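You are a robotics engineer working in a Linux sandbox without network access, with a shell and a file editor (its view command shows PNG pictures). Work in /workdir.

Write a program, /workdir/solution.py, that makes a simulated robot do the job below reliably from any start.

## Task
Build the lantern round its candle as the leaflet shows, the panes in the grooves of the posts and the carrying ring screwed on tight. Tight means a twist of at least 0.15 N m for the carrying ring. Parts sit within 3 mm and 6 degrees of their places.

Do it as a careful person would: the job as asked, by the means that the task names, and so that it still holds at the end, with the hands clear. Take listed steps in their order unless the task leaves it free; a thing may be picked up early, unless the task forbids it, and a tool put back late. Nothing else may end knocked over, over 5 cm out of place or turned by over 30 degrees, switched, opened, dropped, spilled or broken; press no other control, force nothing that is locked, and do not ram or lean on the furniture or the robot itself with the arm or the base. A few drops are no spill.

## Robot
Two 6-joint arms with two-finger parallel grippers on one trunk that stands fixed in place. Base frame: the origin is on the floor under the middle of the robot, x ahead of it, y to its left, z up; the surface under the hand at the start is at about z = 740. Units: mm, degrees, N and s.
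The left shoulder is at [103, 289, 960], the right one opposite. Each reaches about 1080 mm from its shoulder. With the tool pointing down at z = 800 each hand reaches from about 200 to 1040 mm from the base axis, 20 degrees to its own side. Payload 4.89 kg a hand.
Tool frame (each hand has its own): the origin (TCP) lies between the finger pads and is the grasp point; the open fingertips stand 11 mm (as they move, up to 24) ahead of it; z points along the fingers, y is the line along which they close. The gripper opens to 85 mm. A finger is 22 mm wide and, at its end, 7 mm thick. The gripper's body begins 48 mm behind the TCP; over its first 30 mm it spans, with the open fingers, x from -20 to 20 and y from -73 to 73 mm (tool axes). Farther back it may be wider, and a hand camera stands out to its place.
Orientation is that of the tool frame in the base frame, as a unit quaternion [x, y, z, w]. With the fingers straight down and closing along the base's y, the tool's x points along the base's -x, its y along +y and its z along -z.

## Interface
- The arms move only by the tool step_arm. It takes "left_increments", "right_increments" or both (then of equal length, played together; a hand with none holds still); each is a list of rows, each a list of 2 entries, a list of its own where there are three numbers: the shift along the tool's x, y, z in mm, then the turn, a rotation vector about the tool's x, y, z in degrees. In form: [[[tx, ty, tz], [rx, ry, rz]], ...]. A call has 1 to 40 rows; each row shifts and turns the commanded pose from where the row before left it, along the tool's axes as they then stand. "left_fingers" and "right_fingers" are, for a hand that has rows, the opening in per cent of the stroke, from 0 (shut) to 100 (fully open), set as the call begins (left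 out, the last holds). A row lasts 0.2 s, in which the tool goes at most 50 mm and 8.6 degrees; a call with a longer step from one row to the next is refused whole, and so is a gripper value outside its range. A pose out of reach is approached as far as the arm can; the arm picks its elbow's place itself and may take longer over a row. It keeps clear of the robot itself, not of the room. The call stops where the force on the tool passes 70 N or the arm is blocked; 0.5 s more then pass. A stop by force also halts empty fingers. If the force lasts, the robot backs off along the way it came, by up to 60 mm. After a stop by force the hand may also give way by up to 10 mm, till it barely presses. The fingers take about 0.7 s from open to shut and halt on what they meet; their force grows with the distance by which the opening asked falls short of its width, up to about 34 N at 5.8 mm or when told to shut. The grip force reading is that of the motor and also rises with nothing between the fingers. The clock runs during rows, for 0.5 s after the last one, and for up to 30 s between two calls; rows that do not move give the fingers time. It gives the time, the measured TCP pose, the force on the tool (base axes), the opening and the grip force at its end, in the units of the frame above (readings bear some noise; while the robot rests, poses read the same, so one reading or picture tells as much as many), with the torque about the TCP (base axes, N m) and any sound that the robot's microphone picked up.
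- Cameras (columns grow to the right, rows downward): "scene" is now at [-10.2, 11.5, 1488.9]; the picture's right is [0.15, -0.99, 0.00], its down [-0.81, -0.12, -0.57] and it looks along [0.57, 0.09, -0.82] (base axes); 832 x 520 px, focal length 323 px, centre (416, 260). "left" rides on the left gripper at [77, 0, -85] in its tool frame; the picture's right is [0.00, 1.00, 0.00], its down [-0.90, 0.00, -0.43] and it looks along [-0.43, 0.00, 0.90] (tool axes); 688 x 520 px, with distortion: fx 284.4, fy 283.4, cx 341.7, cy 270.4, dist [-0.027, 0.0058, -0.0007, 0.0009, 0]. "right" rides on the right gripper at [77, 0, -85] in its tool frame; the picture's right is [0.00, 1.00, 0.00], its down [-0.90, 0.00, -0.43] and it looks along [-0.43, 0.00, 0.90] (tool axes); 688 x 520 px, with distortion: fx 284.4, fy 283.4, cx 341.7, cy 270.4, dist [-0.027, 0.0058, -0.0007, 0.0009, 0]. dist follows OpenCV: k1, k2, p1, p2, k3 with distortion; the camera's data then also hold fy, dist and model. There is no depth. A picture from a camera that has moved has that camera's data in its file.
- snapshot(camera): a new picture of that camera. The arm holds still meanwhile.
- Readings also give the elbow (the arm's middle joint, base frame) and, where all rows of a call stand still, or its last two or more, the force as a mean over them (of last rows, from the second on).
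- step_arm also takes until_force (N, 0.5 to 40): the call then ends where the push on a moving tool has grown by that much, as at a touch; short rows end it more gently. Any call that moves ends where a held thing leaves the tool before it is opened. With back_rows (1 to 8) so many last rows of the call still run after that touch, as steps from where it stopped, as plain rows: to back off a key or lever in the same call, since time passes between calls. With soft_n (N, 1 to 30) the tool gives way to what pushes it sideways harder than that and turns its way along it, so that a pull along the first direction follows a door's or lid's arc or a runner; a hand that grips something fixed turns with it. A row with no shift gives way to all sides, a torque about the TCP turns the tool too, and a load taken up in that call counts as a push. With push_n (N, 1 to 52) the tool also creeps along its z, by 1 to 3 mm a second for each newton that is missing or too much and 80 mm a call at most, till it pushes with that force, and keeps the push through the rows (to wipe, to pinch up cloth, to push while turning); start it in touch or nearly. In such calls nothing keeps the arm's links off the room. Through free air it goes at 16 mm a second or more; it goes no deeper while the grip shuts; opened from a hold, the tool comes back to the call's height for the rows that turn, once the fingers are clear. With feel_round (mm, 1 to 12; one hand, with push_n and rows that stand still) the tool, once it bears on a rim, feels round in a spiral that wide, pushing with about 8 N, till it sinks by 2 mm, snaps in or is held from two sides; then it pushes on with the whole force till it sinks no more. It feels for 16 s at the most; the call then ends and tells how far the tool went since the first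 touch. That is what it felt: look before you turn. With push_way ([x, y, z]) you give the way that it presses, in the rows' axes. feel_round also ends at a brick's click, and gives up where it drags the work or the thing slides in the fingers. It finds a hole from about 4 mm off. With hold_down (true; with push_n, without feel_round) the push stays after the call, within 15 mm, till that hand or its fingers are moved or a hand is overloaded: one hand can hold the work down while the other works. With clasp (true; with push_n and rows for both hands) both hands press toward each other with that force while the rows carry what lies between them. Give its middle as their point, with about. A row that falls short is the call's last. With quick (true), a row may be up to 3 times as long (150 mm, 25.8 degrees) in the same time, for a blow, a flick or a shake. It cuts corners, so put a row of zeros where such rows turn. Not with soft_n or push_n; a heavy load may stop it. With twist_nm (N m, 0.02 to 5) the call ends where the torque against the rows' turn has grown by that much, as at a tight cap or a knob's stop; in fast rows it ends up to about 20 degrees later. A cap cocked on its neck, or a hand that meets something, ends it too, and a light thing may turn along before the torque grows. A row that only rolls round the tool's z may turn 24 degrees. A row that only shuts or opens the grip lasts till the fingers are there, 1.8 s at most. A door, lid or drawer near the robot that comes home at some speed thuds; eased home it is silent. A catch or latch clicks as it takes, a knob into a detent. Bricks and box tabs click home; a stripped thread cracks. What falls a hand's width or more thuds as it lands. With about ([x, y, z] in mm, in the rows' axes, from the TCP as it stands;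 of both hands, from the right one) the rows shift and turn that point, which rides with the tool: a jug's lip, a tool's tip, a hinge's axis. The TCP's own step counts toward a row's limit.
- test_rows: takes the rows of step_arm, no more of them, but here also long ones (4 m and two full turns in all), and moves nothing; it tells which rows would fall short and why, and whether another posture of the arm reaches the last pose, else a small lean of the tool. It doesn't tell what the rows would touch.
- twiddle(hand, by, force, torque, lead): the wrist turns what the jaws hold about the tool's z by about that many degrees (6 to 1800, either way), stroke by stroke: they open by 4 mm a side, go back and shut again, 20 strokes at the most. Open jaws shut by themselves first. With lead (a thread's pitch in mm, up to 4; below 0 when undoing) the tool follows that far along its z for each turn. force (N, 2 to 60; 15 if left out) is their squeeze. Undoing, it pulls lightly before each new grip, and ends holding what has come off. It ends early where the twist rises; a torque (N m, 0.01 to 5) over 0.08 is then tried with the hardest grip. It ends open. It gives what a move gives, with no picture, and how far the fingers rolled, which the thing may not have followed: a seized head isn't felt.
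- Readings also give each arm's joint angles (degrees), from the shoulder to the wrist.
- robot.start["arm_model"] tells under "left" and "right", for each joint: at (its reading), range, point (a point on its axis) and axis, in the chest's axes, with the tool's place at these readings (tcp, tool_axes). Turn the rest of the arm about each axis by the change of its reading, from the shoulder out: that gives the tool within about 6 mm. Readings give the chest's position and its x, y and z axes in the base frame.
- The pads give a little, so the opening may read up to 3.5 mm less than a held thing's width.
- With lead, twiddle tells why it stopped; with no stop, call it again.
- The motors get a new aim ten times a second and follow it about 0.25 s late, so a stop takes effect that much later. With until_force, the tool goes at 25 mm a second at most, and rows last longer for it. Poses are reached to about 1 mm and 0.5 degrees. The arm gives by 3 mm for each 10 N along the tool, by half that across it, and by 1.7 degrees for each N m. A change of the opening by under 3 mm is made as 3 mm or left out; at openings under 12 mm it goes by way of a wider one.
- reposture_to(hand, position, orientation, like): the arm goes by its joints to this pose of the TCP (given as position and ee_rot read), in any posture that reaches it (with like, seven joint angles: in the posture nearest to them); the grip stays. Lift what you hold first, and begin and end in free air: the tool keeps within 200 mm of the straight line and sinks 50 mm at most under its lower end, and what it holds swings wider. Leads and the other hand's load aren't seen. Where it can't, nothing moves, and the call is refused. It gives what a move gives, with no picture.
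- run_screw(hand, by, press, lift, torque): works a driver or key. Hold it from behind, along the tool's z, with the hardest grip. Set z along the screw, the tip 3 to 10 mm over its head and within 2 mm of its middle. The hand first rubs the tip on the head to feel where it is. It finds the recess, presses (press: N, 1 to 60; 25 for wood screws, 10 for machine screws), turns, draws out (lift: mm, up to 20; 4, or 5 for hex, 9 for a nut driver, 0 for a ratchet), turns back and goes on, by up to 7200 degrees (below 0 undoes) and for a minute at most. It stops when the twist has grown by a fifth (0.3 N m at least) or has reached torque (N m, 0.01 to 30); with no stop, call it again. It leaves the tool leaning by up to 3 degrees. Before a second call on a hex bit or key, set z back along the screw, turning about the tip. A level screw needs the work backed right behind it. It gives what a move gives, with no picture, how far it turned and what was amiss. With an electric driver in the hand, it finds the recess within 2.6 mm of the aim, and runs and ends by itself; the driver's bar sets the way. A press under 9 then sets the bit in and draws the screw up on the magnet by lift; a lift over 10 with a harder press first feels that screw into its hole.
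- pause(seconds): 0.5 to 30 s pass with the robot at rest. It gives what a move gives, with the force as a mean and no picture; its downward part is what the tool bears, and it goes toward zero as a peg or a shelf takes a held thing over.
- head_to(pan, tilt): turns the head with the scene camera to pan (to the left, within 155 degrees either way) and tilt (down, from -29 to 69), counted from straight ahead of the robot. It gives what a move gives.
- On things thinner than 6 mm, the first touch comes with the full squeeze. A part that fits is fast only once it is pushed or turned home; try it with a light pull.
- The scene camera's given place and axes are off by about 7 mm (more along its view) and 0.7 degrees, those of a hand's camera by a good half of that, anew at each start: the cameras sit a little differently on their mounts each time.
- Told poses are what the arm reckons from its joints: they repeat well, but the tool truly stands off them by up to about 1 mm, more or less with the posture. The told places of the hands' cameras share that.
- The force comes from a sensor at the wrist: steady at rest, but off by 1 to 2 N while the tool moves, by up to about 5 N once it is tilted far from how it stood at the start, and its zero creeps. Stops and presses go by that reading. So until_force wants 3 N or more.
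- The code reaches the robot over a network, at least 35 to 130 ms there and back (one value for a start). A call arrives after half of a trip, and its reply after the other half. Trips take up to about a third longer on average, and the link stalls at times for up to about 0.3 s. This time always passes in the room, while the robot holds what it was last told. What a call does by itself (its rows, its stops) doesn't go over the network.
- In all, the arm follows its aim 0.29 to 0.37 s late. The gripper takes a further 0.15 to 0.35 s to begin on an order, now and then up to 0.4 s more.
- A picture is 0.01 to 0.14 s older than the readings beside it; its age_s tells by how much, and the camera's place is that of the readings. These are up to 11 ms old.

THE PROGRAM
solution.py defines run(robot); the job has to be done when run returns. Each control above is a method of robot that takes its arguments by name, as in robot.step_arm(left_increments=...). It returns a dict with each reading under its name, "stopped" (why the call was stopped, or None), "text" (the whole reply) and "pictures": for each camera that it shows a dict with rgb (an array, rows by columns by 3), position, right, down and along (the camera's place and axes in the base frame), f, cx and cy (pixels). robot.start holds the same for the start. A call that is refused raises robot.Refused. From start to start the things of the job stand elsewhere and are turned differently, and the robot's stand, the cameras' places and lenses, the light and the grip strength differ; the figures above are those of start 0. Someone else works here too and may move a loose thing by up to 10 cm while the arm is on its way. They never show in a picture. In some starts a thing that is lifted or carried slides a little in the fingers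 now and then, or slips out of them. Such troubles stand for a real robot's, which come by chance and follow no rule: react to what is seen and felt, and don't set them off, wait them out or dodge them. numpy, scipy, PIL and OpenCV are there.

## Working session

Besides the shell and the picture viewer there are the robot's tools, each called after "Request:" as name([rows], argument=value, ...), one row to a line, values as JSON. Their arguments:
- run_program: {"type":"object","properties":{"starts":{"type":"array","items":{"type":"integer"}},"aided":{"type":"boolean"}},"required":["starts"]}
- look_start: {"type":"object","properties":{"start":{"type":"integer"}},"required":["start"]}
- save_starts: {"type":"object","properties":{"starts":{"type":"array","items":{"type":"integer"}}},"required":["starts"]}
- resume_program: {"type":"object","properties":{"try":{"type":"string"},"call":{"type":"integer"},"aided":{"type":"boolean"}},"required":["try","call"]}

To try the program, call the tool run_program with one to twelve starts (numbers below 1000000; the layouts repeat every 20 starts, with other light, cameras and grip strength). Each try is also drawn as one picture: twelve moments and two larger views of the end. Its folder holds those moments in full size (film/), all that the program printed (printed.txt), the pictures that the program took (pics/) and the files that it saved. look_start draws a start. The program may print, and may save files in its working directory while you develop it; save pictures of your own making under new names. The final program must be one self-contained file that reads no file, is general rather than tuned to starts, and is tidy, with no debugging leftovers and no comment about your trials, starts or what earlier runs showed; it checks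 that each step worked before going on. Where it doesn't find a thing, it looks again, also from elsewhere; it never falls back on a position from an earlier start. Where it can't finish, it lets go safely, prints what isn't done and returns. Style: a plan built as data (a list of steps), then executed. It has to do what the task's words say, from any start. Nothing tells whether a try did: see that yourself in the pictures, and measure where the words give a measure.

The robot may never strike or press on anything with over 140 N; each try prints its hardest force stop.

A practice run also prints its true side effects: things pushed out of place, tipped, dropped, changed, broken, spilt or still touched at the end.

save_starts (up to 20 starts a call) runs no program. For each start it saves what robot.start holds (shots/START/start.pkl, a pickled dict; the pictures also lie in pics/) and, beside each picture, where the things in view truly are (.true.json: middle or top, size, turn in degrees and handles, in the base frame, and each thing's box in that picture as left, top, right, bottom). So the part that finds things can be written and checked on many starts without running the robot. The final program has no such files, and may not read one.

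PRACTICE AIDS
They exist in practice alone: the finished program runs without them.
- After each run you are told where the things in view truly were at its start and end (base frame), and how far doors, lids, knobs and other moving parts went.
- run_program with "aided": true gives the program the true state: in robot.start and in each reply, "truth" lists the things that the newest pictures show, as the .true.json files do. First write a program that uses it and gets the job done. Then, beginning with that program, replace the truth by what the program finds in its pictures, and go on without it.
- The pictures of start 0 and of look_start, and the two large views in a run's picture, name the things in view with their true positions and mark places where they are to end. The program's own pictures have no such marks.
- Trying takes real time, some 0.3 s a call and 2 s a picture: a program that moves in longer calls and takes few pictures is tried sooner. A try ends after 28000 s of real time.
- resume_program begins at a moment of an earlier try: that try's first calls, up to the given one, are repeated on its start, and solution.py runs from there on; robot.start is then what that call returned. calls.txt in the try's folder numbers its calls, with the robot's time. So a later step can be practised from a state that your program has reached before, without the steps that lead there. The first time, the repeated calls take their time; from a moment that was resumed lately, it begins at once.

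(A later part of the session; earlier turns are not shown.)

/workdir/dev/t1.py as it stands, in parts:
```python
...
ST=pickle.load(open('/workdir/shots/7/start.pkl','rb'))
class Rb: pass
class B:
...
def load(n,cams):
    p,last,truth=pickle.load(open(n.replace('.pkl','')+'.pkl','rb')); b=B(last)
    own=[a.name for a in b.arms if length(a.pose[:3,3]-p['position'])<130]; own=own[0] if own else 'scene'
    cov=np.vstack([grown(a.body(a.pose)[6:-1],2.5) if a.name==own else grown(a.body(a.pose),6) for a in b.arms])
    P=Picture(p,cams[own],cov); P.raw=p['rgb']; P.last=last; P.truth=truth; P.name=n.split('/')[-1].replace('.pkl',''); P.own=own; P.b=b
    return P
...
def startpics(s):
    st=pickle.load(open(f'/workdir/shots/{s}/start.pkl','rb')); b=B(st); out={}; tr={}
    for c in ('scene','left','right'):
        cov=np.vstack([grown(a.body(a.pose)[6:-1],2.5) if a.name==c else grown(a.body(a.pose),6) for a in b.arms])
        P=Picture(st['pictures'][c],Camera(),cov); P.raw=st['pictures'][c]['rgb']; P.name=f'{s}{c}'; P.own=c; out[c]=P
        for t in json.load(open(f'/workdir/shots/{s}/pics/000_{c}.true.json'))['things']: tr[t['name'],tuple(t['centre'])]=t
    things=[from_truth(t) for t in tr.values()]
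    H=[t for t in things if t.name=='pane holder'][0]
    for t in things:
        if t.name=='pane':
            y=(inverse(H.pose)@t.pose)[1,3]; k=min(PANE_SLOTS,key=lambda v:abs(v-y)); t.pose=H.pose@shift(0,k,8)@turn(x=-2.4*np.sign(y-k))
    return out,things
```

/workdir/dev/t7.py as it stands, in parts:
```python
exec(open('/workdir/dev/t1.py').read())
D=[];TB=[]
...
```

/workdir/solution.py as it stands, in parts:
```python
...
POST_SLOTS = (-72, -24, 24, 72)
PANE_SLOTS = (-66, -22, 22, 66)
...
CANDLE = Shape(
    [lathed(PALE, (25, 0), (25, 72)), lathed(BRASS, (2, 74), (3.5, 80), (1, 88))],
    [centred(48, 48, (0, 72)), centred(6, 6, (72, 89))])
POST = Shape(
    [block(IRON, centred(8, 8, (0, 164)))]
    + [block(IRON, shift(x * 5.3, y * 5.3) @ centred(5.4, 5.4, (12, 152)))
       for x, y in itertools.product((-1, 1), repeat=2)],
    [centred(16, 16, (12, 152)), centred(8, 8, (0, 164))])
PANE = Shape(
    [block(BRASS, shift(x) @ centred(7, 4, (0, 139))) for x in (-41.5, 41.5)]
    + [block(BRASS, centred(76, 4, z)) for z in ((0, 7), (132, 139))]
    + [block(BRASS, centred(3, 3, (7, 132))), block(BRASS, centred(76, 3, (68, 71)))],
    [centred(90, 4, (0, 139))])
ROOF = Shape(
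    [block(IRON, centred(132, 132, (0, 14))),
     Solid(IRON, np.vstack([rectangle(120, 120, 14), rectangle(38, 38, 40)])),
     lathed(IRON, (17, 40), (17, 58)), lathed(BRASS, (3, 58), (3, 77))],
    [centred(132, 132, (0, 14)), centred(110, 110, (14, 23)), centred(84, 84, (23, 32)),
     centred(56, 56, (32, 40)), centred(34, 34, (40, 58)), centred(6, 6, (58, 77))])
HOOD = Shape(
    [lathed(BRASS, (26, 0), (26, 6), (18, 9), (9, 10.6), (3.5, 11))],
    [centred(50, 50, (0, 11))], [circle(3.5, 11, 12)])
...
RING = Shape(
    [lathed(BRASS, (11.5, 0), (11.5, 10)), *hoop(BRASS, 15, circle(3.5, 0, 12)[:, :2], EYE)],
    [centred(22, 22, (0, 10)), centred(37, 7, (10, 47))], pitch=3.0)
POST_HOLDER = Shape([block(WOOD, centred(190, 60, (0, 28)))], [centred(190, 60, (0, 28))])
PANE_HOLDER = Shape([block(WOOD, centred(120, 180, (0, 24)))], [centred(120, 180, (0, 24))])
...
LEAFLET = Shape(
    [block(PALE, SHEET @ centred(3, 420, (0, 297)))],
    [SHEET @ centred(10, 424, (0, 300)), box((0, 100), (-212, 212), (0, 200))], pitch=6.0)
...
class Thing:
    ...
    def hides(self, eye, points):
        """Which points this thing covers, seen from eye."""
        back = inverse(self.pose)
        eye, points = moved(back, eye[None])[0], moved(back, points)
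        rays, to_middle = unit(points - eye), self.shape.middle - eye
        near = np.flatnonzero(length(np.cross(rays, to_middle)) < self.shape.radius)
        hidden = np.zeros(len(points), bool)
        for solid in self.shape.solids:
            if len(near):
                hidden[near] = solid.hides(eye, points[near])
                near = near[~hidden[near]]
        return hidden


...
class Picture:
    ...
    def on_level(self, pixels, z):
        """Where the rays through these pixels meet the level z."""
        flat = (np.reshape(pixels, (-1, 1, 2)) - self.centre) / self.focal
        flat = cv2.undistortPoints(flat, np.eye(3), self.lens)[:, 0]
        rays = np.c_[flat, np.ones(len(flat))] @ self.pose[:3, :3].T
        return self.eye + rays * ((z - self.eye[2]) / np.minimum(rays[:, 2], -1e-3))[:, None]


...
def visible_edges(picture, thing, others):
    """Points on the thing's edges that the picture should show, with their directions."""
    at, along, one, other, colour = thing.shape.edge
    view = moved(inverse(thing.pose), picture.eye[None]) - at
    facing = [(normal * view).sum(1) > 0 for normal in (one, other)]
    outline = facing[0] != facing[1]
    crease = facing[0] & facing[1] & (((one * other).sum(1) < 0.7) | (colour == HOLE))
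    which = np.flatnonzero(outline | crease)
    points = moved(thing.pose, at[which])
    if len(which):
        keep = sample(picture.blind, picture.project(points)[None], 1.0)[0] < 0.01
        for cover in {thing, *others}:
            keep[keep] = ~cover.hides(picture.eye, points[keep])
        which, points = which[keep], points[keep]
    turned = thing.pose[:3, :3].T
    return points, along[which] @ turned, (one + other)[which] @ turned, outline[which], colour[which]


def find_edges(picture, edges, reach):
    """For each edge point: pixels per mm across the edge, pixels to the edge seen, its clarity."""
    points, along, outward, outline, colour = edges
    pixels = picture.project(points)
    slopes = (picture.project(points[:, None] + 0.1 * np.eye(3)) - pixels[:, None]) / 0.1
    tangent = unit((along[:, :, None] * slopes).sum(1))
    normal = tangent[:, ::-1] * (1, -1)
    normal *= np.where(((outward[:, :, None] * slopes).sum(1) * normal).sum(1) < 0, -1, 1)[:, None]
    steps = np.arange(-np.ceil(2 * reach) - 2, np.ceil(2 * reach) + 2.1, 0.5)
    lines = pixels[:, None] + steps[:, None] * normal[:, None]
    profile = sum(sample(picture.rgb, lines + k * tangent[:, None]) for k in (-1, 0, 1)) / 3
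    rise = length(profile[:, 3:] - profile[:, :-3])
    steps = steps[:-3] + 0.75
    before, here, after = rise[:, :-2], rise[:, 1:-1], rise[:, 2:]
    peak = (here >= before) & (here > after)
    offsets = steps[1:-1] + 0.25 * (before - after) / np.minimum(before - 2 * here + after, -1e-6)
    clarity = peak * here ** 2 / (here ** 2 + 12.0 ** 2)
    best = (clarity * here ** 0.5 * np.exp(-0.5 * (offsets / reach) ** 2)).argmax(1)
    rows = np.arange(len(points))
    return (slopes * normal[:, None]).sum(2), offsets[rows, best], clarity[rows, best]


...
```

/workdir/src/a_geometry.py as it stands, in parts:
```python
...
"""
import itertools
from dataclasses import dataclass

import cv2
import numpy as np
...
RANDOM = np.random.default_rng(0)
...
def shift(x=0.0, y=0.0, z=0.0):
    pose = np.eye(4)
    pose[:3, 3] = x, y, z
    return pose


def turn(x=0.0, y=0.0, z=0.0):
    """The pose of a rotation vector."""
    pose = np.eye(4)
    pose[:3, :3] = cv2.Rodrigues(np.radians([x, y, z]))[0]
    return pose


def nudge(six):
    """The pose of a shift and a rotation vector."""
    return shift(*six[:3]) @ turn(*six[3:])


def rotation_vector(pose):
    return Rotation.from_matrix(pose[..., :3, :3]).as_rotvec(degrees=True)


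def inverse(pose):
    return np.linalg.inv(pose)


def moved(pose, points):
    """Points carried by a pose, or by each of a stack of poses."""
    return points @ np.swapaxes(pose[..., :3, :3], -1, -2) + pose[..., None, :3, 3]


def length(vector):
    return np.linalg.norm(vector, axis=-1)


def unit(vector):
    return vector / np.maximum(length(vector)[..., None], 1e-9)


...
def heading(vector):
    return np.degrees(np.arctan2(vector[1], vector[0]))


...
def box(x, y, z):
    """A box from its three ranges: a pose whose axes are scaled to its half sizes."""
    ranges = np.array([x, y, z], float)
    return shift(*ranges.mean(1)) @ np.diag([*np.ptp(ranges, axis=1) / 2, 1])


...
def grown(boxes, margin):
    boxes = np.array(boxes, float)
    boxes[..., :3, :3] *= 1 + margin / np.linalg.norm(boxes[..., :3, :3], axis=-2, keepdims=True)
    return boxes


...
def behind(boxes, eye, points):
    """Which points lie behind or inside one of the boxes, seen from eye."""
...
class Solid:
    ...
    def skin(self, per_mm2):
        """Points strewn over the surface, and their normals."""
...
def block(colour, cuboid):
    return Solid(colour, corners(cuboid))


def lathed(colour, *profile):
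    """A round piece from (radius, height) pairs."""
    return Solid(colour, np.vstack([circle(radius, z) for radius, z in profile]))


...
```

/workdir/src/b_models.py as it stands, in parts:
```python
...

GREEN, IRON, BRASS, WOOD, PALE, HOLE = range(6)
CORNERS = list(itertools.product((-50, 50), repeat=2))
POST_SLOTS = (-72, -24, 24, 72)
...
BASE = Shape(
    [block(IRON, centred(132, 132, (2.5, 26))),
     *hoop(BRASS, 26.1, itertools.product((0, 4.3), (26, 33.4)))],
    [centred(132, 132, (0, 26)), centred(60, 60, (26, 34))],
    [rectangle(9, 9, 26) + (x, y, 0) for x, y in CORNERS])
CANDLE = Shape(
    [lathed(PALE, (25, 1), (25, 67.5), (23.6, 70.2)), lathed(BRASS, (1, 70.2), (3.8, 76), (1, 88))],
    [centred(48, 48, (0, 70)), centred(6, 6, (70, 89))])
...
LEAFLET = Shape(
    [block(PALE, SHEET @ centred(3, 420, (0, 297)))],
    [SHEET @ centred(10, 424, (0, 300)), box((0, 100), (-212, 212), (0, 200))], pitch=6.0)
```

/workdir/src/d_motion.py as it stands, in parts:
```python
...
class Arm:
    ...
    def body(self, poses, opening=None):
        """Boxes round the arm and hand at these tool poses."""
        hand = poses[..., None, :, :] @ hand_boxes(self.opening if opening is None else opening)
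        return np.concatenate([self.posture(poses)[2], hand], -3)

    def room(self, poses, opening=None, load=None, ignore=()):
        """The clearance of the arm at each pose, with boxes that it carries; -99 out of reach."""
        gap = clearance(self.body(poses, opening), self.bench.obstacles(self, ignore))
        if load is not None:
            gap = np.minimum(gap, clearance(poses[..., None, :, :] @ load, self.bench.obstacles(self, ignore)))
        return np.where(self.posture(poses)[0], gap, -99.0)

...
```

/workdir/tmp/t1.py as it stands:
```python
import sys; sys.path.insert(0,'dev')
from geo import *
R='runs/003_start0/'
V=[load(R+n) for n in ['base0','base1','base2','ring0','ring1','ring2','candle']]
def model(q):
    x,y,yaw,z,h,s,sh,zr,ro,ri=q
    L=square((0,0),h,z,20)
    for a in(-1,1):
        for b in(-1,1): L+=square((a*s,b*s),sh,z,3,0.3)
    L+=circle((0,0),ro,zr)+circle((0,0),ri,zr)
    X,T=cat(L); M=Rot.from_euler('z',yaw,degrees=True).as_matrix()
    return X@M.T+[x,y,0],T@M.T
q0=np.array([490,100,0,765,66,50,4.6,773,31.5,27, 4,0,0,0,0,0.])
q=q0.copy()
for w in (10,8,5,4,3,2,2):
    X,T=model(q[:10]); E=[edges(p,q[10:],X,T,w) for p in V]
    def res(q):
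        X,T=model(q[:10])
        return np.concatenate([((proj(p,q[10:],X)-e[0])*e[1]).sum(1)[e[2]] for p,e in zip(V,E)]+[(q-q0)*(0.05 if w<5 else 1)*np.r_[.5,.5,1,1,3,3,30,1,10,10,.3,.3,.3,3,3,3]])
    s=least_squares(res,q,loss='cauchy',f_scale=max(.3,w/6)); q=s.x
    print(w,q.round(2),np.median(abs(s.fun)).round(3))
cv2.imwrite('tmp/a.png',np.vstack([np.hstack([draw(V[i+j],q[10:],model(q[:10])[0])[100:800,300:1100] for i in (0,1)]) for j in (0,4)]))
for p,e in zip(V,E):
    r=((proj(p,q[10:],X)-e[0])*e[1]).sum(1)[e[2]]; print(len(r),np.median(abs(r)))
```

View /workdir/tmp/a.png

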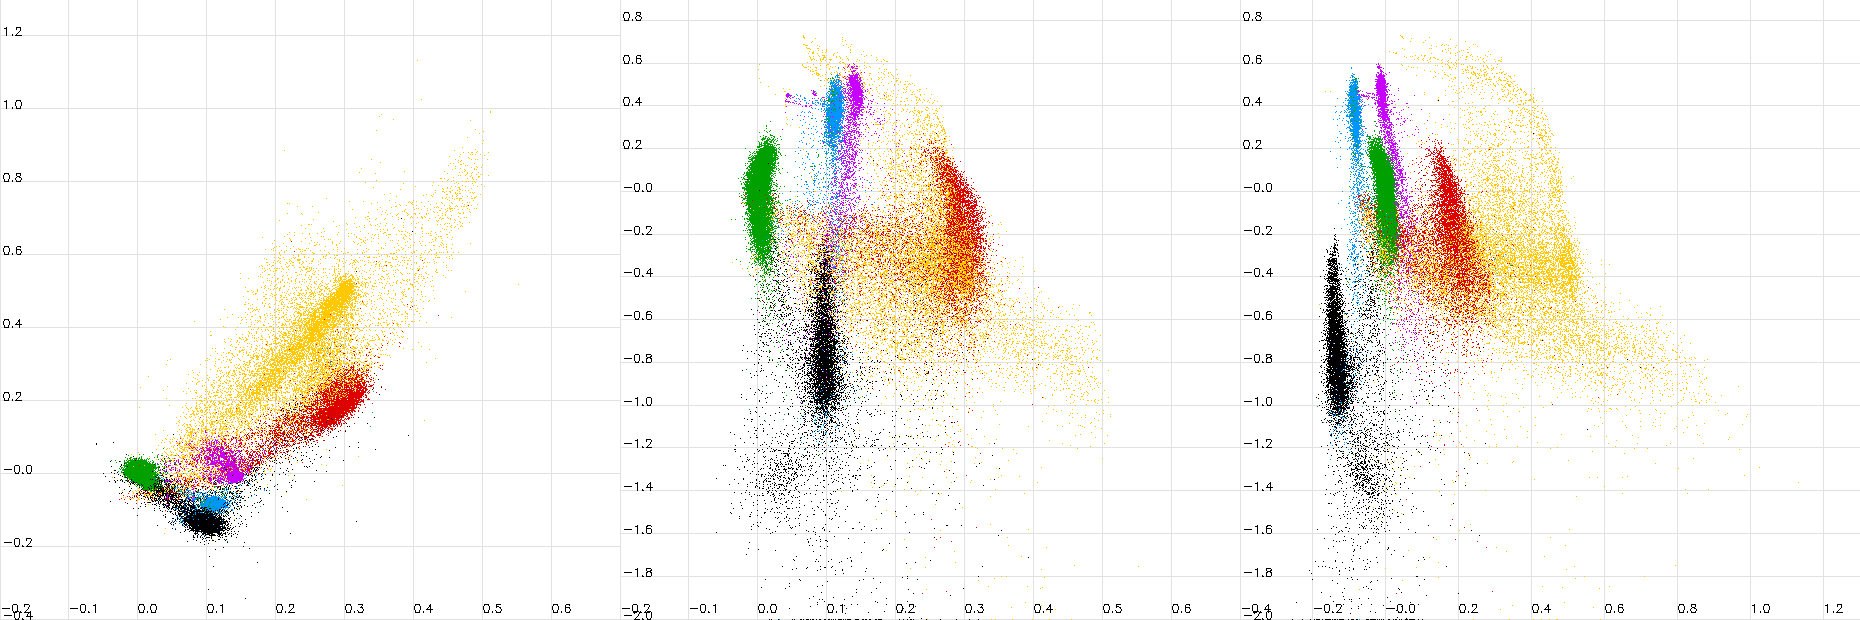

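```bash
cd /workdir; python3 - <<'E'
s=open('src/b_models.py').read()
s=s.replace("GREEN, IRON, BRASS, WOOD, PALE, HOLE = range(6)\n","GREEN, IRON, BRASS, WOOD, WAX, PAPER, HOLE = range(7)\n").replace("lathed(PALE","lathed(WAX").replace("block(PALE","block(PAPER")
open('src/b_models.py','w').write(s)
s=open('src/a_geometry.py').read()
s=s.replace("import itertools\nfrom dataclasses import dataclass\n","import itertools\nfrom dataclasses import dataclass\nfrom functools import cached_property\n")
s=s.replace('''def turn(x=0.0, y=0.0, z=0.0):
    """The pose of a rotation vector."""
    pose = np.eye(4)
    pose[:3, :3] = cv2.Rodrigues(np.radians([x, y, z]))[0]
    return pose


def nudge(six):
    """The pose of a shift and a rotation vector."""
    return shift(*six[:3]) @ turn(*six[3:])
''','''def turn(x=0.0, y=0.0, z=0.0):
    """The pose of a rotation vector."""
    pose = np.eye(4)
    pose[:3, :3] = cv2.Rodrigues(np.radians([x, y, z]))[0]
    return pose


def nudge(six):
    """The pose of a shift and a rotation vector, or a stack of them."""
    flat = np.reshape(six, (-1, 6))
    poses = np.tile(np.eye(4), (len(flat), 1, 1))
    poses[:, :3, 3] = flat[:, :3]
    poses[:, :3, :3] = Rotation.from_rotvec(flat[:, 3:], degrees=True).as_matrix()
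    return poses.reshape(*np.shape(six)[:-1], 4, 4)
''')
open('src/a_geometry.py','w').write(s)
E
cat > src/c_vision.py <<'E'


# ---------------------------------------------------------------- seeing

# Each material's tints as logs of red/green, green/blue and brightness over the table's,
# followed by their spreads.
TINTS = [(GREEN, 0.00, 0.00, -0.05, 0.025, 0.035, 0.28),
         (IRON, 0.095, -0.135, -0.70, 0.03, 0.035, 0.28),
         (IRON, 0.05, -0.05, -1.40, 0.07, 0.09, 0.38),
         (BRASS, 0.27, 0.44, -0.20, 0.06, 0.09, 0.45),
         (BRASS, 0.16, 0.23, -0.30, 0.045, 0.07, 0.35),
         (BRASS, 0.40, 0.70, -0.70, 0.09, 0.17, 0.40),
         (BRASS, 0.14, 0.25, 0.60, 0.07, 0.12, 0.15),
         (WOOD, 0.29, 0.19, -0.15, 0.035, 0.05, 0.30),
         (WOOD, 0.21, 0.09, -0.25, 0.03, 0.035, 0.20),
         (WAX, 0.13, 0.005, 0.25, 0.025, 0.035, 0.32),
         (PAPER, 0.11, -0.085, 0.30, 0.025, 0.025, 0.25)]


@dataclass(eq=False)
class Thing:
    name: str
    shape: Shape
    pose: np.ndarray = None

    @property
    def middle(self):
        return moved(self.pose, self.shape.middle[None])[0]

    @property
    def boxes(self):
        return self.pose @ self.shape.boxes

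    def hides(self, eye, points):
        """Which points this thing covers, seen from eye."""
        back = inverse(self.pose)
        eye, points = moved(back, eye[None])[0], moved(back, points)
        near = np.flatnonzero(behind(grown(self.shape.boxes, 3), eye, points))
        hidden = np.zeros(len(points), bool)
        for solid in self.shape.solids:
            if len(near):
                hidden[near] = solid.hides(eye, points[near])
                near = near[~hidden[near]]
        return hidden


class Camera:
    """How a camera's true place differs from the told one, and how it shows the table."""

    def __init__(self):
        self.pose = np.eye(4)
        self.table_colour = np.array([120.0, 130.0, 115.0])


class Picture:
    def __init__(self, data, camera, covers, bare_table):
        left, _, right = np.linalg.svd(np.array([data['right'], data['down'], data['along']]).T)
        self.told = shift(*data['position'])
        self.told[:3, :3] = left @ right
        self.camera, self.covers, self.trim = camera, covers, np.eye(4)
        self.focal = np.array([data['f'], data.get('fy', data['f'])])
        self.centre = np.array([data['cx'], data['cy']])
        self.lens = np.array(data.get('dist', np.zeros(5)), float)
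        self.rgb = cv2.GaussianBlur(np.asarray(data['rgb'], np.float32), (0, 0), 0.6)
        spots = bare_table(self.eye)
        spots = spots[self.shows(spots)]
        if len(spots) > 40:
            colours = sample(self.rgb, self.project(spots)[None])[0] + 8
            redness = colours[:, 0] / colours[:, 1]
            camera.table_colour = np.median(colours[redness <= np.percentile(redness, 70)], 0)
        self.table_colour = camera.table_colour

    @property
    def pose(self):
        return self.told @ self.camera.pose @ self.trim

    @property
    def eye(self):
        return self.pose[:3, 3]

    @cached_property
    def contrast(self):
        """Brightness and two colour differences, weighted so that a change of material stands out."""
        return self.rgb @ np.float32([[0.5, 2.2, 0], [0.5, -2.2, 1.8], [0.5, 0, -1.8]]) * np.float32(
            130 / self.table_colour[1])

    @cached_property
    def materials(self):
        """For each material, how likely each pixel shows it."""
        red, green, blue = cv2.split(np.log((self.rgb + 8) / self.table_colour.astype(np.float32)))
        tint = red - green, green - blue, (red + green + blue) / 3
        maps = np.zeros((HOLE + 1, *red.shape), np.float32)
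        for material, *row in TINTS:
            distance = sum(((value - mean) / spread) ** 2 for value, mean, spread in zip(tint, row, row[3:]))
            maps[material] = np.maximum(maps[material], (1 + distance / 8) ** -6)
        return maps / (maps.sum(0) + 1e-4)

    def project(self, points):
        pose = self.pose
        seen = (points - pose[:3, 3]) @ pose[:3, :3]
        flat = np.clip(seen[..., :2] / np.maximum(seen[..., 2:], 1e-3), -2, 2)
        x, y = flat[..., 0], flat[..., 1]
        k1, k2, p1, p2, k3 = self.lens
        r = x * x + y * y
        radial = 1 + r * (k1 + r * (k2 + r * k3))
        bent = np.stack([x * radial + 2 * p1 * x * y + p2 * (r + 2 * x * x),
                         y * radial + 2 * p2 * x * y + p1 * (r + 2 * y * y)], -1)
        return bent * self.focal + self.centre

    def rays(self, pixels):
        flat = (np.reshape(pixels, (-1, 1, 2)) - self.centre) / self.focal
        flat = cv2.undistortPoints(flat, np.eye(3), self.lens)[:, 0]
        return np.c_[flat, np.ones(len(flat))] @ self.pose[:3, :3].T

    def on_level(self, pixels, z):
        """Where the rays through these pixels meet the level z."""
        rays = self.rays(pixels)
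        return self.eye + rays * ((z - self.eye[2]) / np.minimum(rays[:, 2], -1e-3))[:, None]

    def shows(self, points):
        """Which points are inside the picture and not behind the robot."""
        pixels = self.project(points)
        inside = ((pixels > 6) & (pixels < np.array(self.rgb.shape[1::-1]) - 7)).all(1)
        inside[inside] = ~behind(self.covers, self.eye, points[inside])
        return inside

    @cached_property
    def unblocked(self):
        """The pixels that the robot leaves free."""
        rows, columns = self.rgb.shape[:2]
        grid = np.stack(np.meshgrid(np.arange(1.5, columns, 4), np.arange(1.5, rows, 4)), -1)
        free = ~behind(self.covers, self.eye, self.eye + 2000 * self.rays(grid))
        return cv2.resize(free.reshape(grid.shape[:2]).astype(np.float32), (columns, rows))

    def evidence(self, material, known):
        """For each pixel, from -1 to 1, how it speaks for a further thing of this material."""
        covered, alike = np.zeros((2, *self.rgb.shape[:2]), np.uint8)
        for thing in known:
            for solid in thing.shape.solids:
                points = moved(thing.pose, solid.points)
                if ((points - self.eye) @ self.pose[:3, 2]).min() > 5:
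                    outline = cv2.convexHull(self.project(points).round().astype(np.int32))
                    cv2.fillConvexPoly(alike if solid.colour == material else covered, outline, 1)
        likely = self.materials[material]
        alike = cv2.dilate(alike, np.ones((5, 5), np.uint8))
        against = np.where(covered > 0, 0.3, 1.0).astype(np.float32)
        return (likely * (1 - alike) - (1 - likely) * against) * self.unblocked


def sample(image, pixels):
    """The image's values at pixels, an array of rows by columns by 2; nought outside."""
    return cv2.remap(image, pixels.astype(np.float32), None, cv2.INTER_LINEAR)


def in_sight(picture, points, things):
    seen = picture.shows(points)
    for thing in things:
        seen[seen] = ~thing.hides(picture.eye, points[seen])
    return seen


def visible_edges(picture, thing, others):
    """Points on the thing's edges that the picture should show, with their directions."""
    at, along, one, other, material = thing.shape.edge
    view = moved(inverse(thing.pose), picture.eye[None]) - at
    facing = [(normal * view).sum(1) > 0 for normal in (one, other)]
    outline = facing[0] != facing[1]
    crease = facing[0] & facing[1] & (((one * other).sum(1) < 0.7) | (material == HOLE))
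    which = np.flatnonzero(outline | crease)
    which = which[in_sight(picture, moved(thing.pose, at[which]), {thing, *others})]
    turned = thing.pose[:3, :3].T
    return (moved(thing.pose, at[which]), along[which] @ turned, (one + other)[which] @ turned,
            outline[which], material[which])


def find_edges(picture, edges, reach):
    """For each edge point: pixels per mm across the edge, pixels to the edge seen, its clarity."""
    points, along, outward, outline, material = edges
    pixels = picture.project(points)
    slopes = (picture.project(points[:, None] + 0.1 * np.eye(3)) - pixels[:, None]) / 0.1
    tangent = unit((along[:, :, None] * slopes).sum(1))
    normal = tangent[:, ::-1] * (1, -1)
    normal *= np.where(((outward[:, :, None] * slopes).sum(1) * normal).sum(1) < 0, -1, 1)[:, None]
    steps = np.arange(-np.ceil(2 * reach) - 2, np.ceil(2 * reach) + 2.1, 0.5)
    lines = pixels[:, None] + steps[:, None] * normal[:, None]
    profile = sum(sample(picture.contrast, lines + k * tangent[:, None]) for k in (-1, 0, 1)) / 3
    rise = length(profile[:, 3:] - profile[:, :-3])
    before, here, after = rise[:, :-2], rise[:, 1:-1], rise[:, 2:]
    peak = (here >= before) & (here > after)
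    offsets = steps[1:-4] + 0.75 + 0.25 * peak * (before - after) / np.minimum(before - 2 * here + after, -1e-6)
    clarity = peak * here ** 2 / (here ** 2 + 12.0 ** 2)
    for kind in np.unique(material[outline]):
        some = outline & (material == kind)
        likely = sample(picture.materials[kind], lines[some])
        clarity[some] *= 0.35 + 0.65 * np.clip(1.5 * (likely[:, :-5] - likely[:, 5:]), 0, 1)
    best = (clarity * here ** 0.5 * np.exp(-0.5 * (offsets / reach) ** 2)).argmax(1)
    rows = np.arange(len(points))
    return (slopes * normal[:, None]).sum(2), offsets[rows, best], clarity[rows, best]


class Freedom:
    """How far a thing (round a pivot), a camera or one picture may be off: three mm, three degrees."""

    def __init__(self, item, spread, pivot=None):
        self.item, self.pivot = item, pivot
        self.spread = np.repeat(spread, 6 // len(spread)).astype(float)
        self.first = item.trim if isinstance(item, Picture) else item.pose

    def apply(self, six):
        if isinstance(self.item, Thing):
            self.item.pose = self.pivot @ nudge(six) @ inverse(self.pivot) @ self.first
        elif isinstance(self.item, Picture):
            self.item.trim = self.first @ nudge(six)
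        else:
            self.item.pose = self.first @ nudge(six)

    def slopes(self, picture, thing, points, across):
        """Pixels that each edge point moves across its edge for each of the six."""
        if self.item is thing:
            frame, sign = self.pivot, 1
        elif self.item in (picture, picture.camera):
            frame, sign = picture.pose, -1
        else:
            return np.zeros((len(points), 6))
        lever = np.radians(np.cross(points - frame[:3, 3], across))
        return sign * np.hstack([across @ frame[:3, :3], lever @ frame[:3, :3]])


def fit(pictures, things, freedoms, others=(), reach=3.0):
    """Moves what is free until the things' edges lie on those in the pictures."""
    spread = np.concatenate([freedom.spread for freedom in freedoms])
    found = np.zeros(len(spread))
    for stage in (reach, reach, 0.7 * reach, 0.5 * reach, 1.2, 1.0):
        rows = []
        for picture, thing in itertools.product(pictures, things):
            edges = visible_edges(picture, thing, others)
            if len(edges[0]) > 5:
                across, offsets, clarity = find_edges(picture, edges, stage)
                slopes = np.hstack([freedom.slopes(picture, thing, edges[0], across) for freedom in freedoms])
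                rows.append(np.c_[slopes, offsets, clarity * min(1, 100 / len(offsets))])
        if not rows:
            return
        rows = np.vstack(rows)
        slopes, offsets, trust = rows[:, :-2], rows[:, -2], rows[:, -1]
        step = np.zeros(len(spread))
        for _ in range(4):
            weight = trust / (1 + ((offsets - slopes @ step) / (0.7 * stage)) ** 2) ** 2 / (0.3 + 0.2 * stage) ** 2
            step = np.linalg.solve(slopes.T * weight @ slopes + np.diag(spread ** -2),
                                   slopes.T * weight @ offsets - found / spread ** 2)
        found += step
        for freedom, six in zip(freedoms, found.reshape(-1, 6)):
            freedom.apply(six)


def agreement(pictures, thing, others):
    """From 0 to 1, how well the thing's colours and its outline show where it is thought to be."""
    at, normal, material = thing.shape.skin
    at, normal = moved(thing.pose, at), normal @ thing.pose[:3, :3].T
    colours, outlines = [], []
    for picture in pictures:
        seen = (normal * unit(picture.eye - at)).sum(1) > 0.3
        seen[seen] = in_sight(picture, at[seen], {thing, *others})
        columns, rows = picture.project(at[seen]).round().astype(int).T
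        colours += list(picture.materials[material[seen], rows, columns])
        edges = visible_edges(picture, thing, others)
        if edges[3].any():
            _, offsets, clarity = find_edges(picture, edges, 1.5)
            outlines += list((np.minimum(1, clarity / 0.3) * (np.abs(offsets) < 1.3))[edges[3]])
    if len(colours) < 12 or len(outlines) < 12:
        return 0.0, 0.0
    return float(np.mean(colours)), float(np.mean(outlines))


def search(pictures, shape, rests, known, table, tumbled=False):
    """Likely poses of a thing, the best first: on the table in one of rests, or tumbled any way."""
    at, normal, material = (values[:160] for values in shape.skin)
    kinds = np.unique(material)
    weight = np.bincount(material)[material] ** -0.5
    sharp = [{kind: picture.evidence(kind, known) for kind in kinds} for picture in pictures]
    blurred = [{kind: cv2.GaussianBlur(np.maximum(image, -0.3), (0, 0), 3) for kind, image in maps.items()}
               for maps in sharp]
    boxes = [thing.boxes for thing in known if len(thing.shape.solids) < 5 or thing.shape is BASE]

    def score(poses, evidence):
        points, total = moved(poses, at), 0.0
        for picture, maps in zip(pictures, evidence):
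            view = unit(picture.eye - points.mean(1))
            facing = np.maximum((view[:, None] @ poses[:, :3, :3])[:, 0] @ normal.T, 0.05) * weight
            pixels = picture.project(points)
            votes = sum(sample(maps[kind], pixels) * (material == kind) for kind in kinds)
            total += (votes * facing).sum(1) / facing.sum(1) / len(pictures)
        sunk = (points[..., 2] < table[2, 3] + table[2, 2] - 2).mean(1)
        for back in inverse(grown(np.vstack(boxes), -1.5)) if boxes and tumbled else ():
            sunk += (np.abs(moved(back, points)).max(-1) < 1).mean(1)
        return total - 3 * sunk - (np.abs(moved(inverse(table), poses[:, :3, 3]))[:, :2].max(1) > 1)

    count = 12000 if tumbled else 3000
    poses = nudge(RANDOM.uniform(-180, 180, (count, 1)) * np.eye(6)[5]) @ np.array(rests)[np.arange(count) % len(rests)]
    if tumbled:
        poses = nudge(RANDOM.normal(0, 1, (count, 6)) * (0, 0, 0, 25, 25, 0)) @ poses
        poses[:, 2, 3] += RANDOM.exponential(20, count) - moved(poses, shape.points)[..., 2].min(1)
    poses[:, 2, 3] += table[2, 3] + table[2, 2]
    main = np.bincount(material).argmax()
    anchors = moved(poses, at[material == main])[np.arange(count), RANDOM.integers((material == main).sum(), size=count)]
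    for k, (picture, maps) in enumerate(zip(pictures, sharp)):
        pixels = np.argwhere(maps[main] > 0.5)[:, ::-1]
        level = moved(inverse(table), picture.on_level(pixels, table[2, 3] + table[2, 2] + 20)) if len(pixels) else pixels
        pixels = pixels[np.abs(level[:, :2]).max(1) < 1.1]
        some = np.arange(count) % (len(pictures) * 7) // 7 == k
        if len(pixels):
            spots = picture.on_level(RANDOM.choice(pixels, some.sum()), anchors[some, 2])
            poses[some, :2, 3] += (spots - anchors[some])[:, :2]
    chains = distinct(shape, poses[np.argsort(-np.concatenate([score(some, blurred) for some in np.array_split(poses, 6)]))],
                      24 if tumbled else 10)
    free = np.array([1, 1, tumbled, tumbled, tumbled, 1]) * np.repeat([1, 60 / shape.radius], 3)
    for size in np.geomspace(10, 0.5, 24 if tumbled else 12):
        steps = RANDOM.normal(0, size, (len(chains), 32, 6)) * free * (RANDOM.random((len(chains), 32, 6)) < 0.6)
        steps[:, 0] = 0
        pivots = nudge(np.pad(moved(chains, shape.middle[None]), ((0, 0), (0, 0), (0, 3))))
        tried = pivots @ nudge(steps) @ inverse(pivots) @ chains[:, None]
        scores = score(tried.reshape(-1, 4, 4), blurred if size > 3 else sharp).reshape(len(chains), -1)
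        chains = tried[np.arange(len(chains)), scores.argmax(1)]
    best = scores.max(1)
    order = np.argsort(-best)
    return distinct(shape, chains[order[best[order] > max(0.08, 0.5 * best.max())]], 5, 6.0)


def distinct(shape, poses, count, apart=14.0):
    """The first so many poses that fill different room."""
    probes = moved(poses[:600], shape.skin[0][:100])
    kept = []
    for k, points in enumerate(probes):
        if all(length(points[:20, None] - probes[j]).min(1).max() > apart + shape.radius / 8 for j in kept):
            kept.append(k)
        if len(kept) == count:
            break
    return poses[kept]
E
python3 - <<'E'
s=open('/workdir/dev/t1.py').read()
s=s.replace("P=Picture(p,cams[own],cov)","P=Picture(p,cams[own],cov,bare)").replace("Camera(),cov);","Camera(),cov,bare);")
s=s.replace("class Rb: pass","""GRID=np.array([(x,y,740.) for x in range(430,760,12) for y in range(-520,520,12)])
def bare(eye): return GRID
class Rb: pass""")
open('/workdir/dev/t1.py','w').write(s)
E
cat > dev/t9.py <<'E'
exec(open('/workdir/dev/t1.py').read())
PAL=np.array([(90,160,90),(40,40,40),(0,200,255),(40,60,190),(255,0,200),(255,220,200),(0,0,0)],np.float32)
def classes(P):
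    m=P.materials; im=np.einsum('khw,kc->hwc',m,PAL)+(1-m.sum(0))[...,None]*np.float32([255,0,0]); return (im*(.5+.5*P.unblocked[...,None])).astype(np.uint8)
if __name__=='__main__':
    ims=[]
    for s,c in ((3,'scene'),(6,'scene'),(7,'left')):
        pics,things=startpics(s); t=time.time(); ims.append(classes(pics[c])); print(time.time()-t)
    cams={k:Camera() for k in ('left','right','scene')}
    for n in ('008_start1/n1s','016_start2/l_paneholder1','016_start3/r_ring1'): ims.append(classes(load('/workdir/runs/'+n,cams)))
    grid([cv2.resize(i,None,fx=.78,fy=.78,interpolation=cv2.INTER_AREA) for i in ims],3)
    for s in range(0,20,4):
        pics,things=startpics(s); P=pics['scene']; b=[t for t in things if t.name=='base'][0].pose[:3,3]
        for r in (8,3): fit([P],[t for t in things if t.name not in('pane','leaflet','post')],[Freedom(P.camera,(7,.7))],things,r)
        m=cv2.morphologyEx((P.materials[GREEN]>.6).astype(np.uint8),cv2.MORPH_OPEN,np.ones((5,5),np.uint8)); X=P.on_level(np.argwhere(m)[:,::-1],740)
        print(s,b,np.percentile(X-b,[0.05,99.95],axis=0)[:,:2].T.ravel())
E
python3 dev/t9.py
```

```text
0.2547791004180908
0.16556000709533691
0.15599513053894043
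0 [490. 100. 740.] [-237.32  485.72 -679.82  675.6 ]
4 [540.  50. 740.] [-241.24  486.01 -678.45  676.85]
8 [640.  50. 740.] [-244.25  482.47 -680.05  674.95]
12 [490. -50. 740.] [-239.27  484.33 -678.33  675.95]
16 [640.  50. 740.] [-244.27  487.07 -682.6   675.29]
```

View /workdir/tmp/a.png

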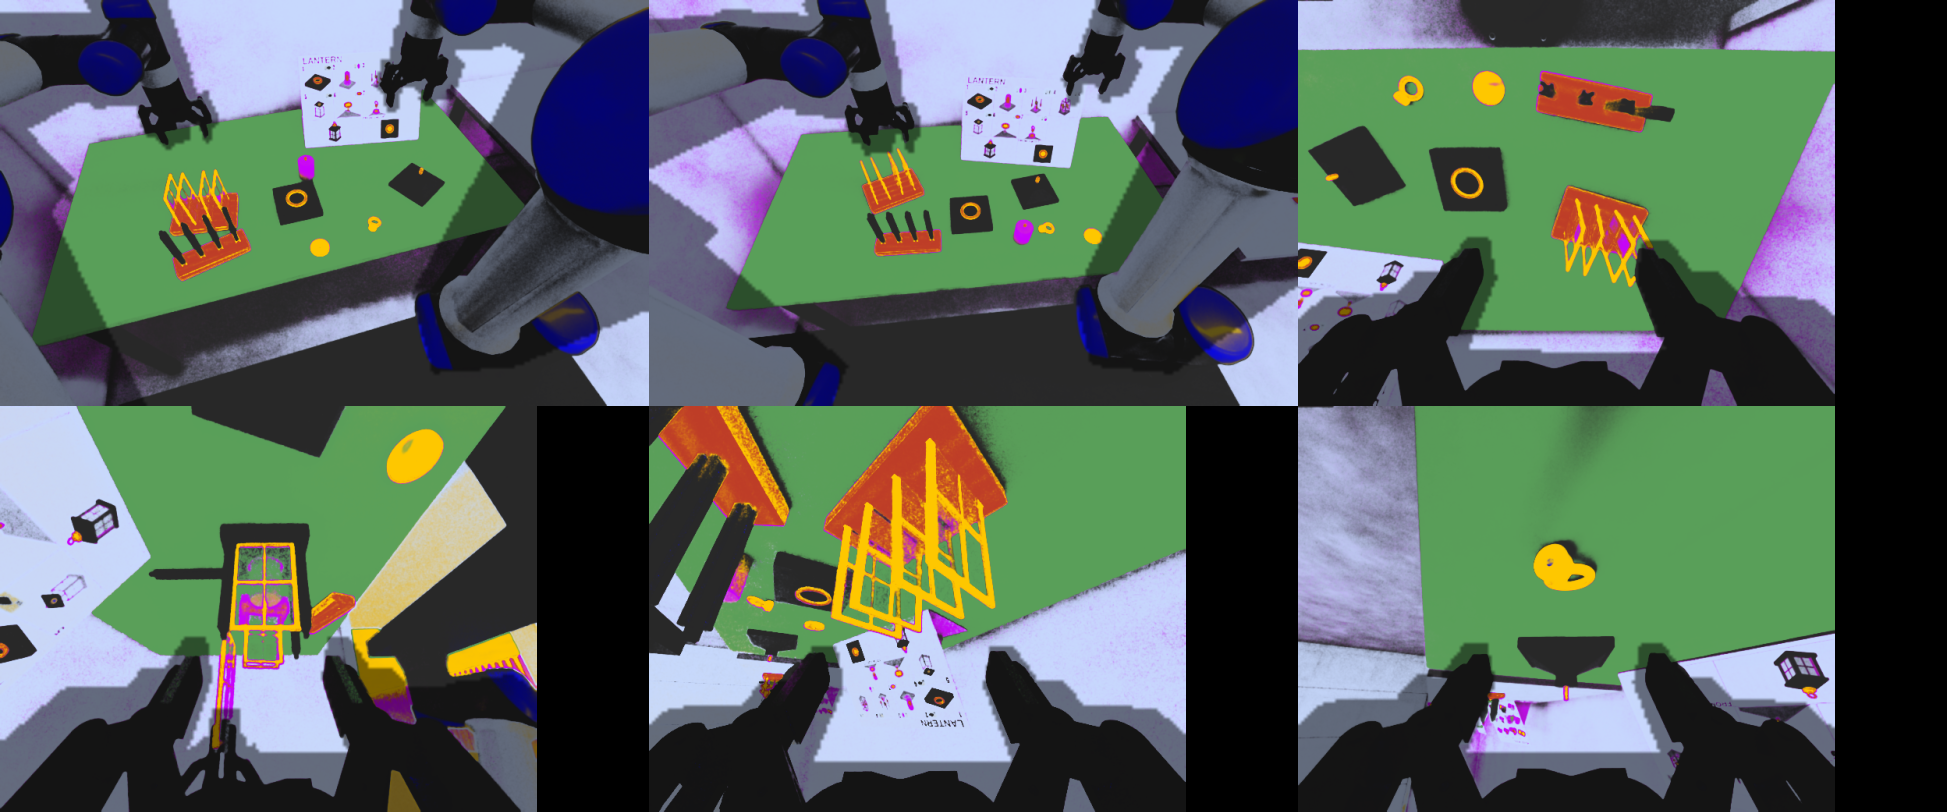

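```bash
cd /workdir; python3 - <<'E'
s=open('src/c_vision.py').read()
old=s[s.index("    @cached_property\n    def unblocked"):s.index("    def evidence")]
s=s.replace(old,'''    def weights(self, table):
        """How much each pixel counts: nothing behind the robot, little off the table."""
        rows, columns = self.rgb.shape[:2]
        grid = np.stack(np.meshgrid(np.arange(1.5, columns, 4), np.arange(1.5, rows, 4)), -1)
        far = self.eye + 3000 * self.rays(grid)
        weight = ~behind(self.covers, self.eye, far) * np.where(behind(table, self.eye, far), 1, 0.4)
        return cv2.resize(weight.reshape(grid.shape[:2]).astype(np.float32), (columns, rows))

''')
s=s.replace("return (likely * (1 - alike) - (1 - likely) * against) * self.unblocked","return likely * (1 - alike) - (1 - likely) * against")
s=s.replace("    sharp = [{kind: picture.evidence(kind, known) for kind in kinds} for picture in pictures]\n","""    sharp = [{kind: picture.evidence(kind, known) * counts for kind in kinds}
             for picture in pictures for counts in [picture.weights(table)]]
""")
s=s.replace("""        pixels = np.argwhere(maps[main] > 0.5)[:, ::-1]
        level = moved(inverse(table), picture.on_level(pixels, table[2, 3] + table[2, 2] + 20)) if len(pixels) else pixels
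        pixels = pixels[np.abs(level[:, :2]).max(1) < 1.1]
""","""        pixels = np.argwhere(maps[main] > 0.5)[:, ::-1]
""")
open('src/c_vision.py','w').write(s)
s=open('dev/t1.py').read()
s=s.replace("else grown(a.body(a.pose),6)","else np.vstack([grown(a.body(a.pose)[:6],-6),grown(a.body(a.pose)[6:],6)])")
open('dev/t1.py','w').write(s)
E
cat > dev/t10.py <<'E'
exec(open('/workdir/dev/t1.py').read())
LYING=shift(z=11.5)@turn(y=102)@turn(z=90)
def table_of(P):
    m=cv2.morphologyEx((P.materials[GREEN]>.6).astype(np.uint8),cv2.MORPH_OPEN,np.ones((7,7),np.uint8))
    n,lab,st,_=cv2.connectedComponentsWithStats(m); X=P.on_level(np.argwhere(lab==1+st[1:,4].argmax())[::5,::-1],740)
    lo,hi=np.percentile(X,[.05,99.95],axis=0); return box((lo[0],hi[0]),(lo[1],hi[1]),(738,740))
for s in range(20):
    pics,truth=startpics(s); P=pics['scene']; table=table_of(P); known=[]; out=[]; t0=time.time()
    for n,sh,rest in (('leaflet',LEAFLET,[np.eye(4)]),('pane holder',PANE_HOLDER,[np.eye(4)]),('post holder',POST_HOLDER,[np.eye(4)]),('base',BASE,[np.eye(4)]),('roof',ROOF,[np.eye(4)]),('candle',CANDLE,[np.eye(4)]),('hood',HOOD,[np.eye(4)]),('ring',RING,[LYING])):
        C=[]
        for pose in search([P],sh,rest,known,table):
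            t=Thing(n,sh,pose); fit([P],[t],[Freedom(t,(5,5,2,.5,.5,5),shift(*t.middle))],known,2.5); a=agreement([P],t,known); C.append((a[0]*a[1],a,t))
        if not C: out.append(f'{n} NONE'); continue
        C.sort(key=lambda c:-c[0]); _,a,t=C[0]; known.append(t); T=[q for q in truth if q.name==n][0]
        sym={'leaflet':360,'pane holder':180,'post holder':180,'base':90,'roof':90,'ring':360}.get(n,1); ax=2 if n=='ring' else 0
        dy=(heading(t.pose[:3,ax])-heading(T.pose[:3,ax])+sym/2)%sym-sym/2
        out.append(f"{n[:4]} {length(t.middle-T.middle):3.0f} {dy:4.0f} {a[0]:.1f}/{a[1]:.1f}"+(f"({C[1][0]:.1f})" if len(C)>1 else '     '))
        if n=='pane holder': known+=[Thing('pane',PANE,t.pose@shift(0,k,8)@turn(x=l)) for k,l in zip(PANE_SLOTS,(-2.4,2.4,-2.4,2.4))]
        if n=='post holder': known+=[Thing('post',POST,t.pose@shift(k,0,16)) for k in POST_SLOTS]
    print(f'{s:2d}','|'.join(out),round(time.time()-t0,1))
E
python3 dev/t10.py
```

```text
 0 leaf  25 -168 0.8/0.5(0.2)|pane   6    0 0.7/1.0(0.3)|post   5    1 0.7/0.9     |base   3    1 0.9/1.0(0.9)|roof   6    0 1.0/0.7(0.7)|cand   3   -0 0.9/1.0     |hood   5   -0 1.0/1.0(1.0)|ring   3    2 1.0/1.0(0.6) 3.8
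 1 leaf 135 -138 0.0/0.0(0.0)|pane   6    0 0.6/0.8(0.4)|post   5   -1 0.7/0.8(0.5)|base   6   -1 0.9/0.9(0.8)|roof   7   -1 1.0/0.7(0.7)|cand   6    0 0.9/1.0(0.8)|hood   6    0 1.0/1.0(0.9)|ring   5    1 1.0/1.0(0.5) 3.8
 2 leaf  46 -151 0.9/0.3(0.2)|pane   4    7 0.5/0.5(0.2)|post   2   -1 0.8/0.9(0.7)|base   5   -1 0.9/0.9(0.9)|roof   8   -0 1.0/0.7(0.7)|cand   5    0 0.9/1.0(0.9)|hood   7   -0 1.0/1.0(1.0)|ring   6   -2 0.9/0.9(0.5) 3.8
 3 leaf 126  179 0.8/0.6(0.2)|pane  74  -64 0.6/0.5(0.3)|post 167    1 0.5/0.4(0.2)|base   4    0 0.9/0.9(0.8)|roof   3    1 1.0/0.8(0.8)|cand   5    0 0.8/0.9(0.7)|hood   4    0 1.0/1.0(1.0)|ring   3    1 1.0/1.0(0.6) 3.7
 4 leaf  80  158 0.8/0.4(0.2)|pane 117  -55 0.5/0.5(0.2)|post   5    0 0.7/0.7     |base   8   -0 0.9/0.9(0.8)|roof  12    0 0.9/0.7(0.7)|cand  15    0 0.8/1.0(0.8)|hood  11    0 1.0/1.0(1.0)|ring   7   -1 1.0/1.0(0.3) 3.6
 5 leaf  31 -148 0.8/0.3(0.2)|pane  16    0 0.8/1.0(0.7)|post  13    1 0.7/0.8     |base  14    0 0.9/0.9(0.9)|roof  14    1 1.0/0.7(0.6)|cand  14    0 0.8/1.0(0.8)|hood  16   -0 1.0/1.0(1.0)|ring  15    0 1.0/1.0(0.5) 3.5
 6 leaf  68 -160 0.9/0.3(0.2)|pane  19    1 0.8/1.0(0.8)|post  16    1 0.8/0.9     |base  17    1 0.9/0.9(0.9)|roof  20    1 1.0/0.7(0.7)|cand  16    0 0.9/1.0(0.8)|hood  18    0 1.0/1.0(1.0)|ring  19    3 1.0/1.0(0.5) 3.5Traceback (most recent call last):
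  File "/workdir/dev/t10.py", line 14, in <module>
    C.sort(key=lambda c:-c[0]); _,a,t=C[0]; known.append(t); T=[q for q in truth if q.name==n][0]
                                                               ~~~~~~~~~~~~~~~~~~~~~~~~~~~~~~~^^^
IndexError: list index out of range
```

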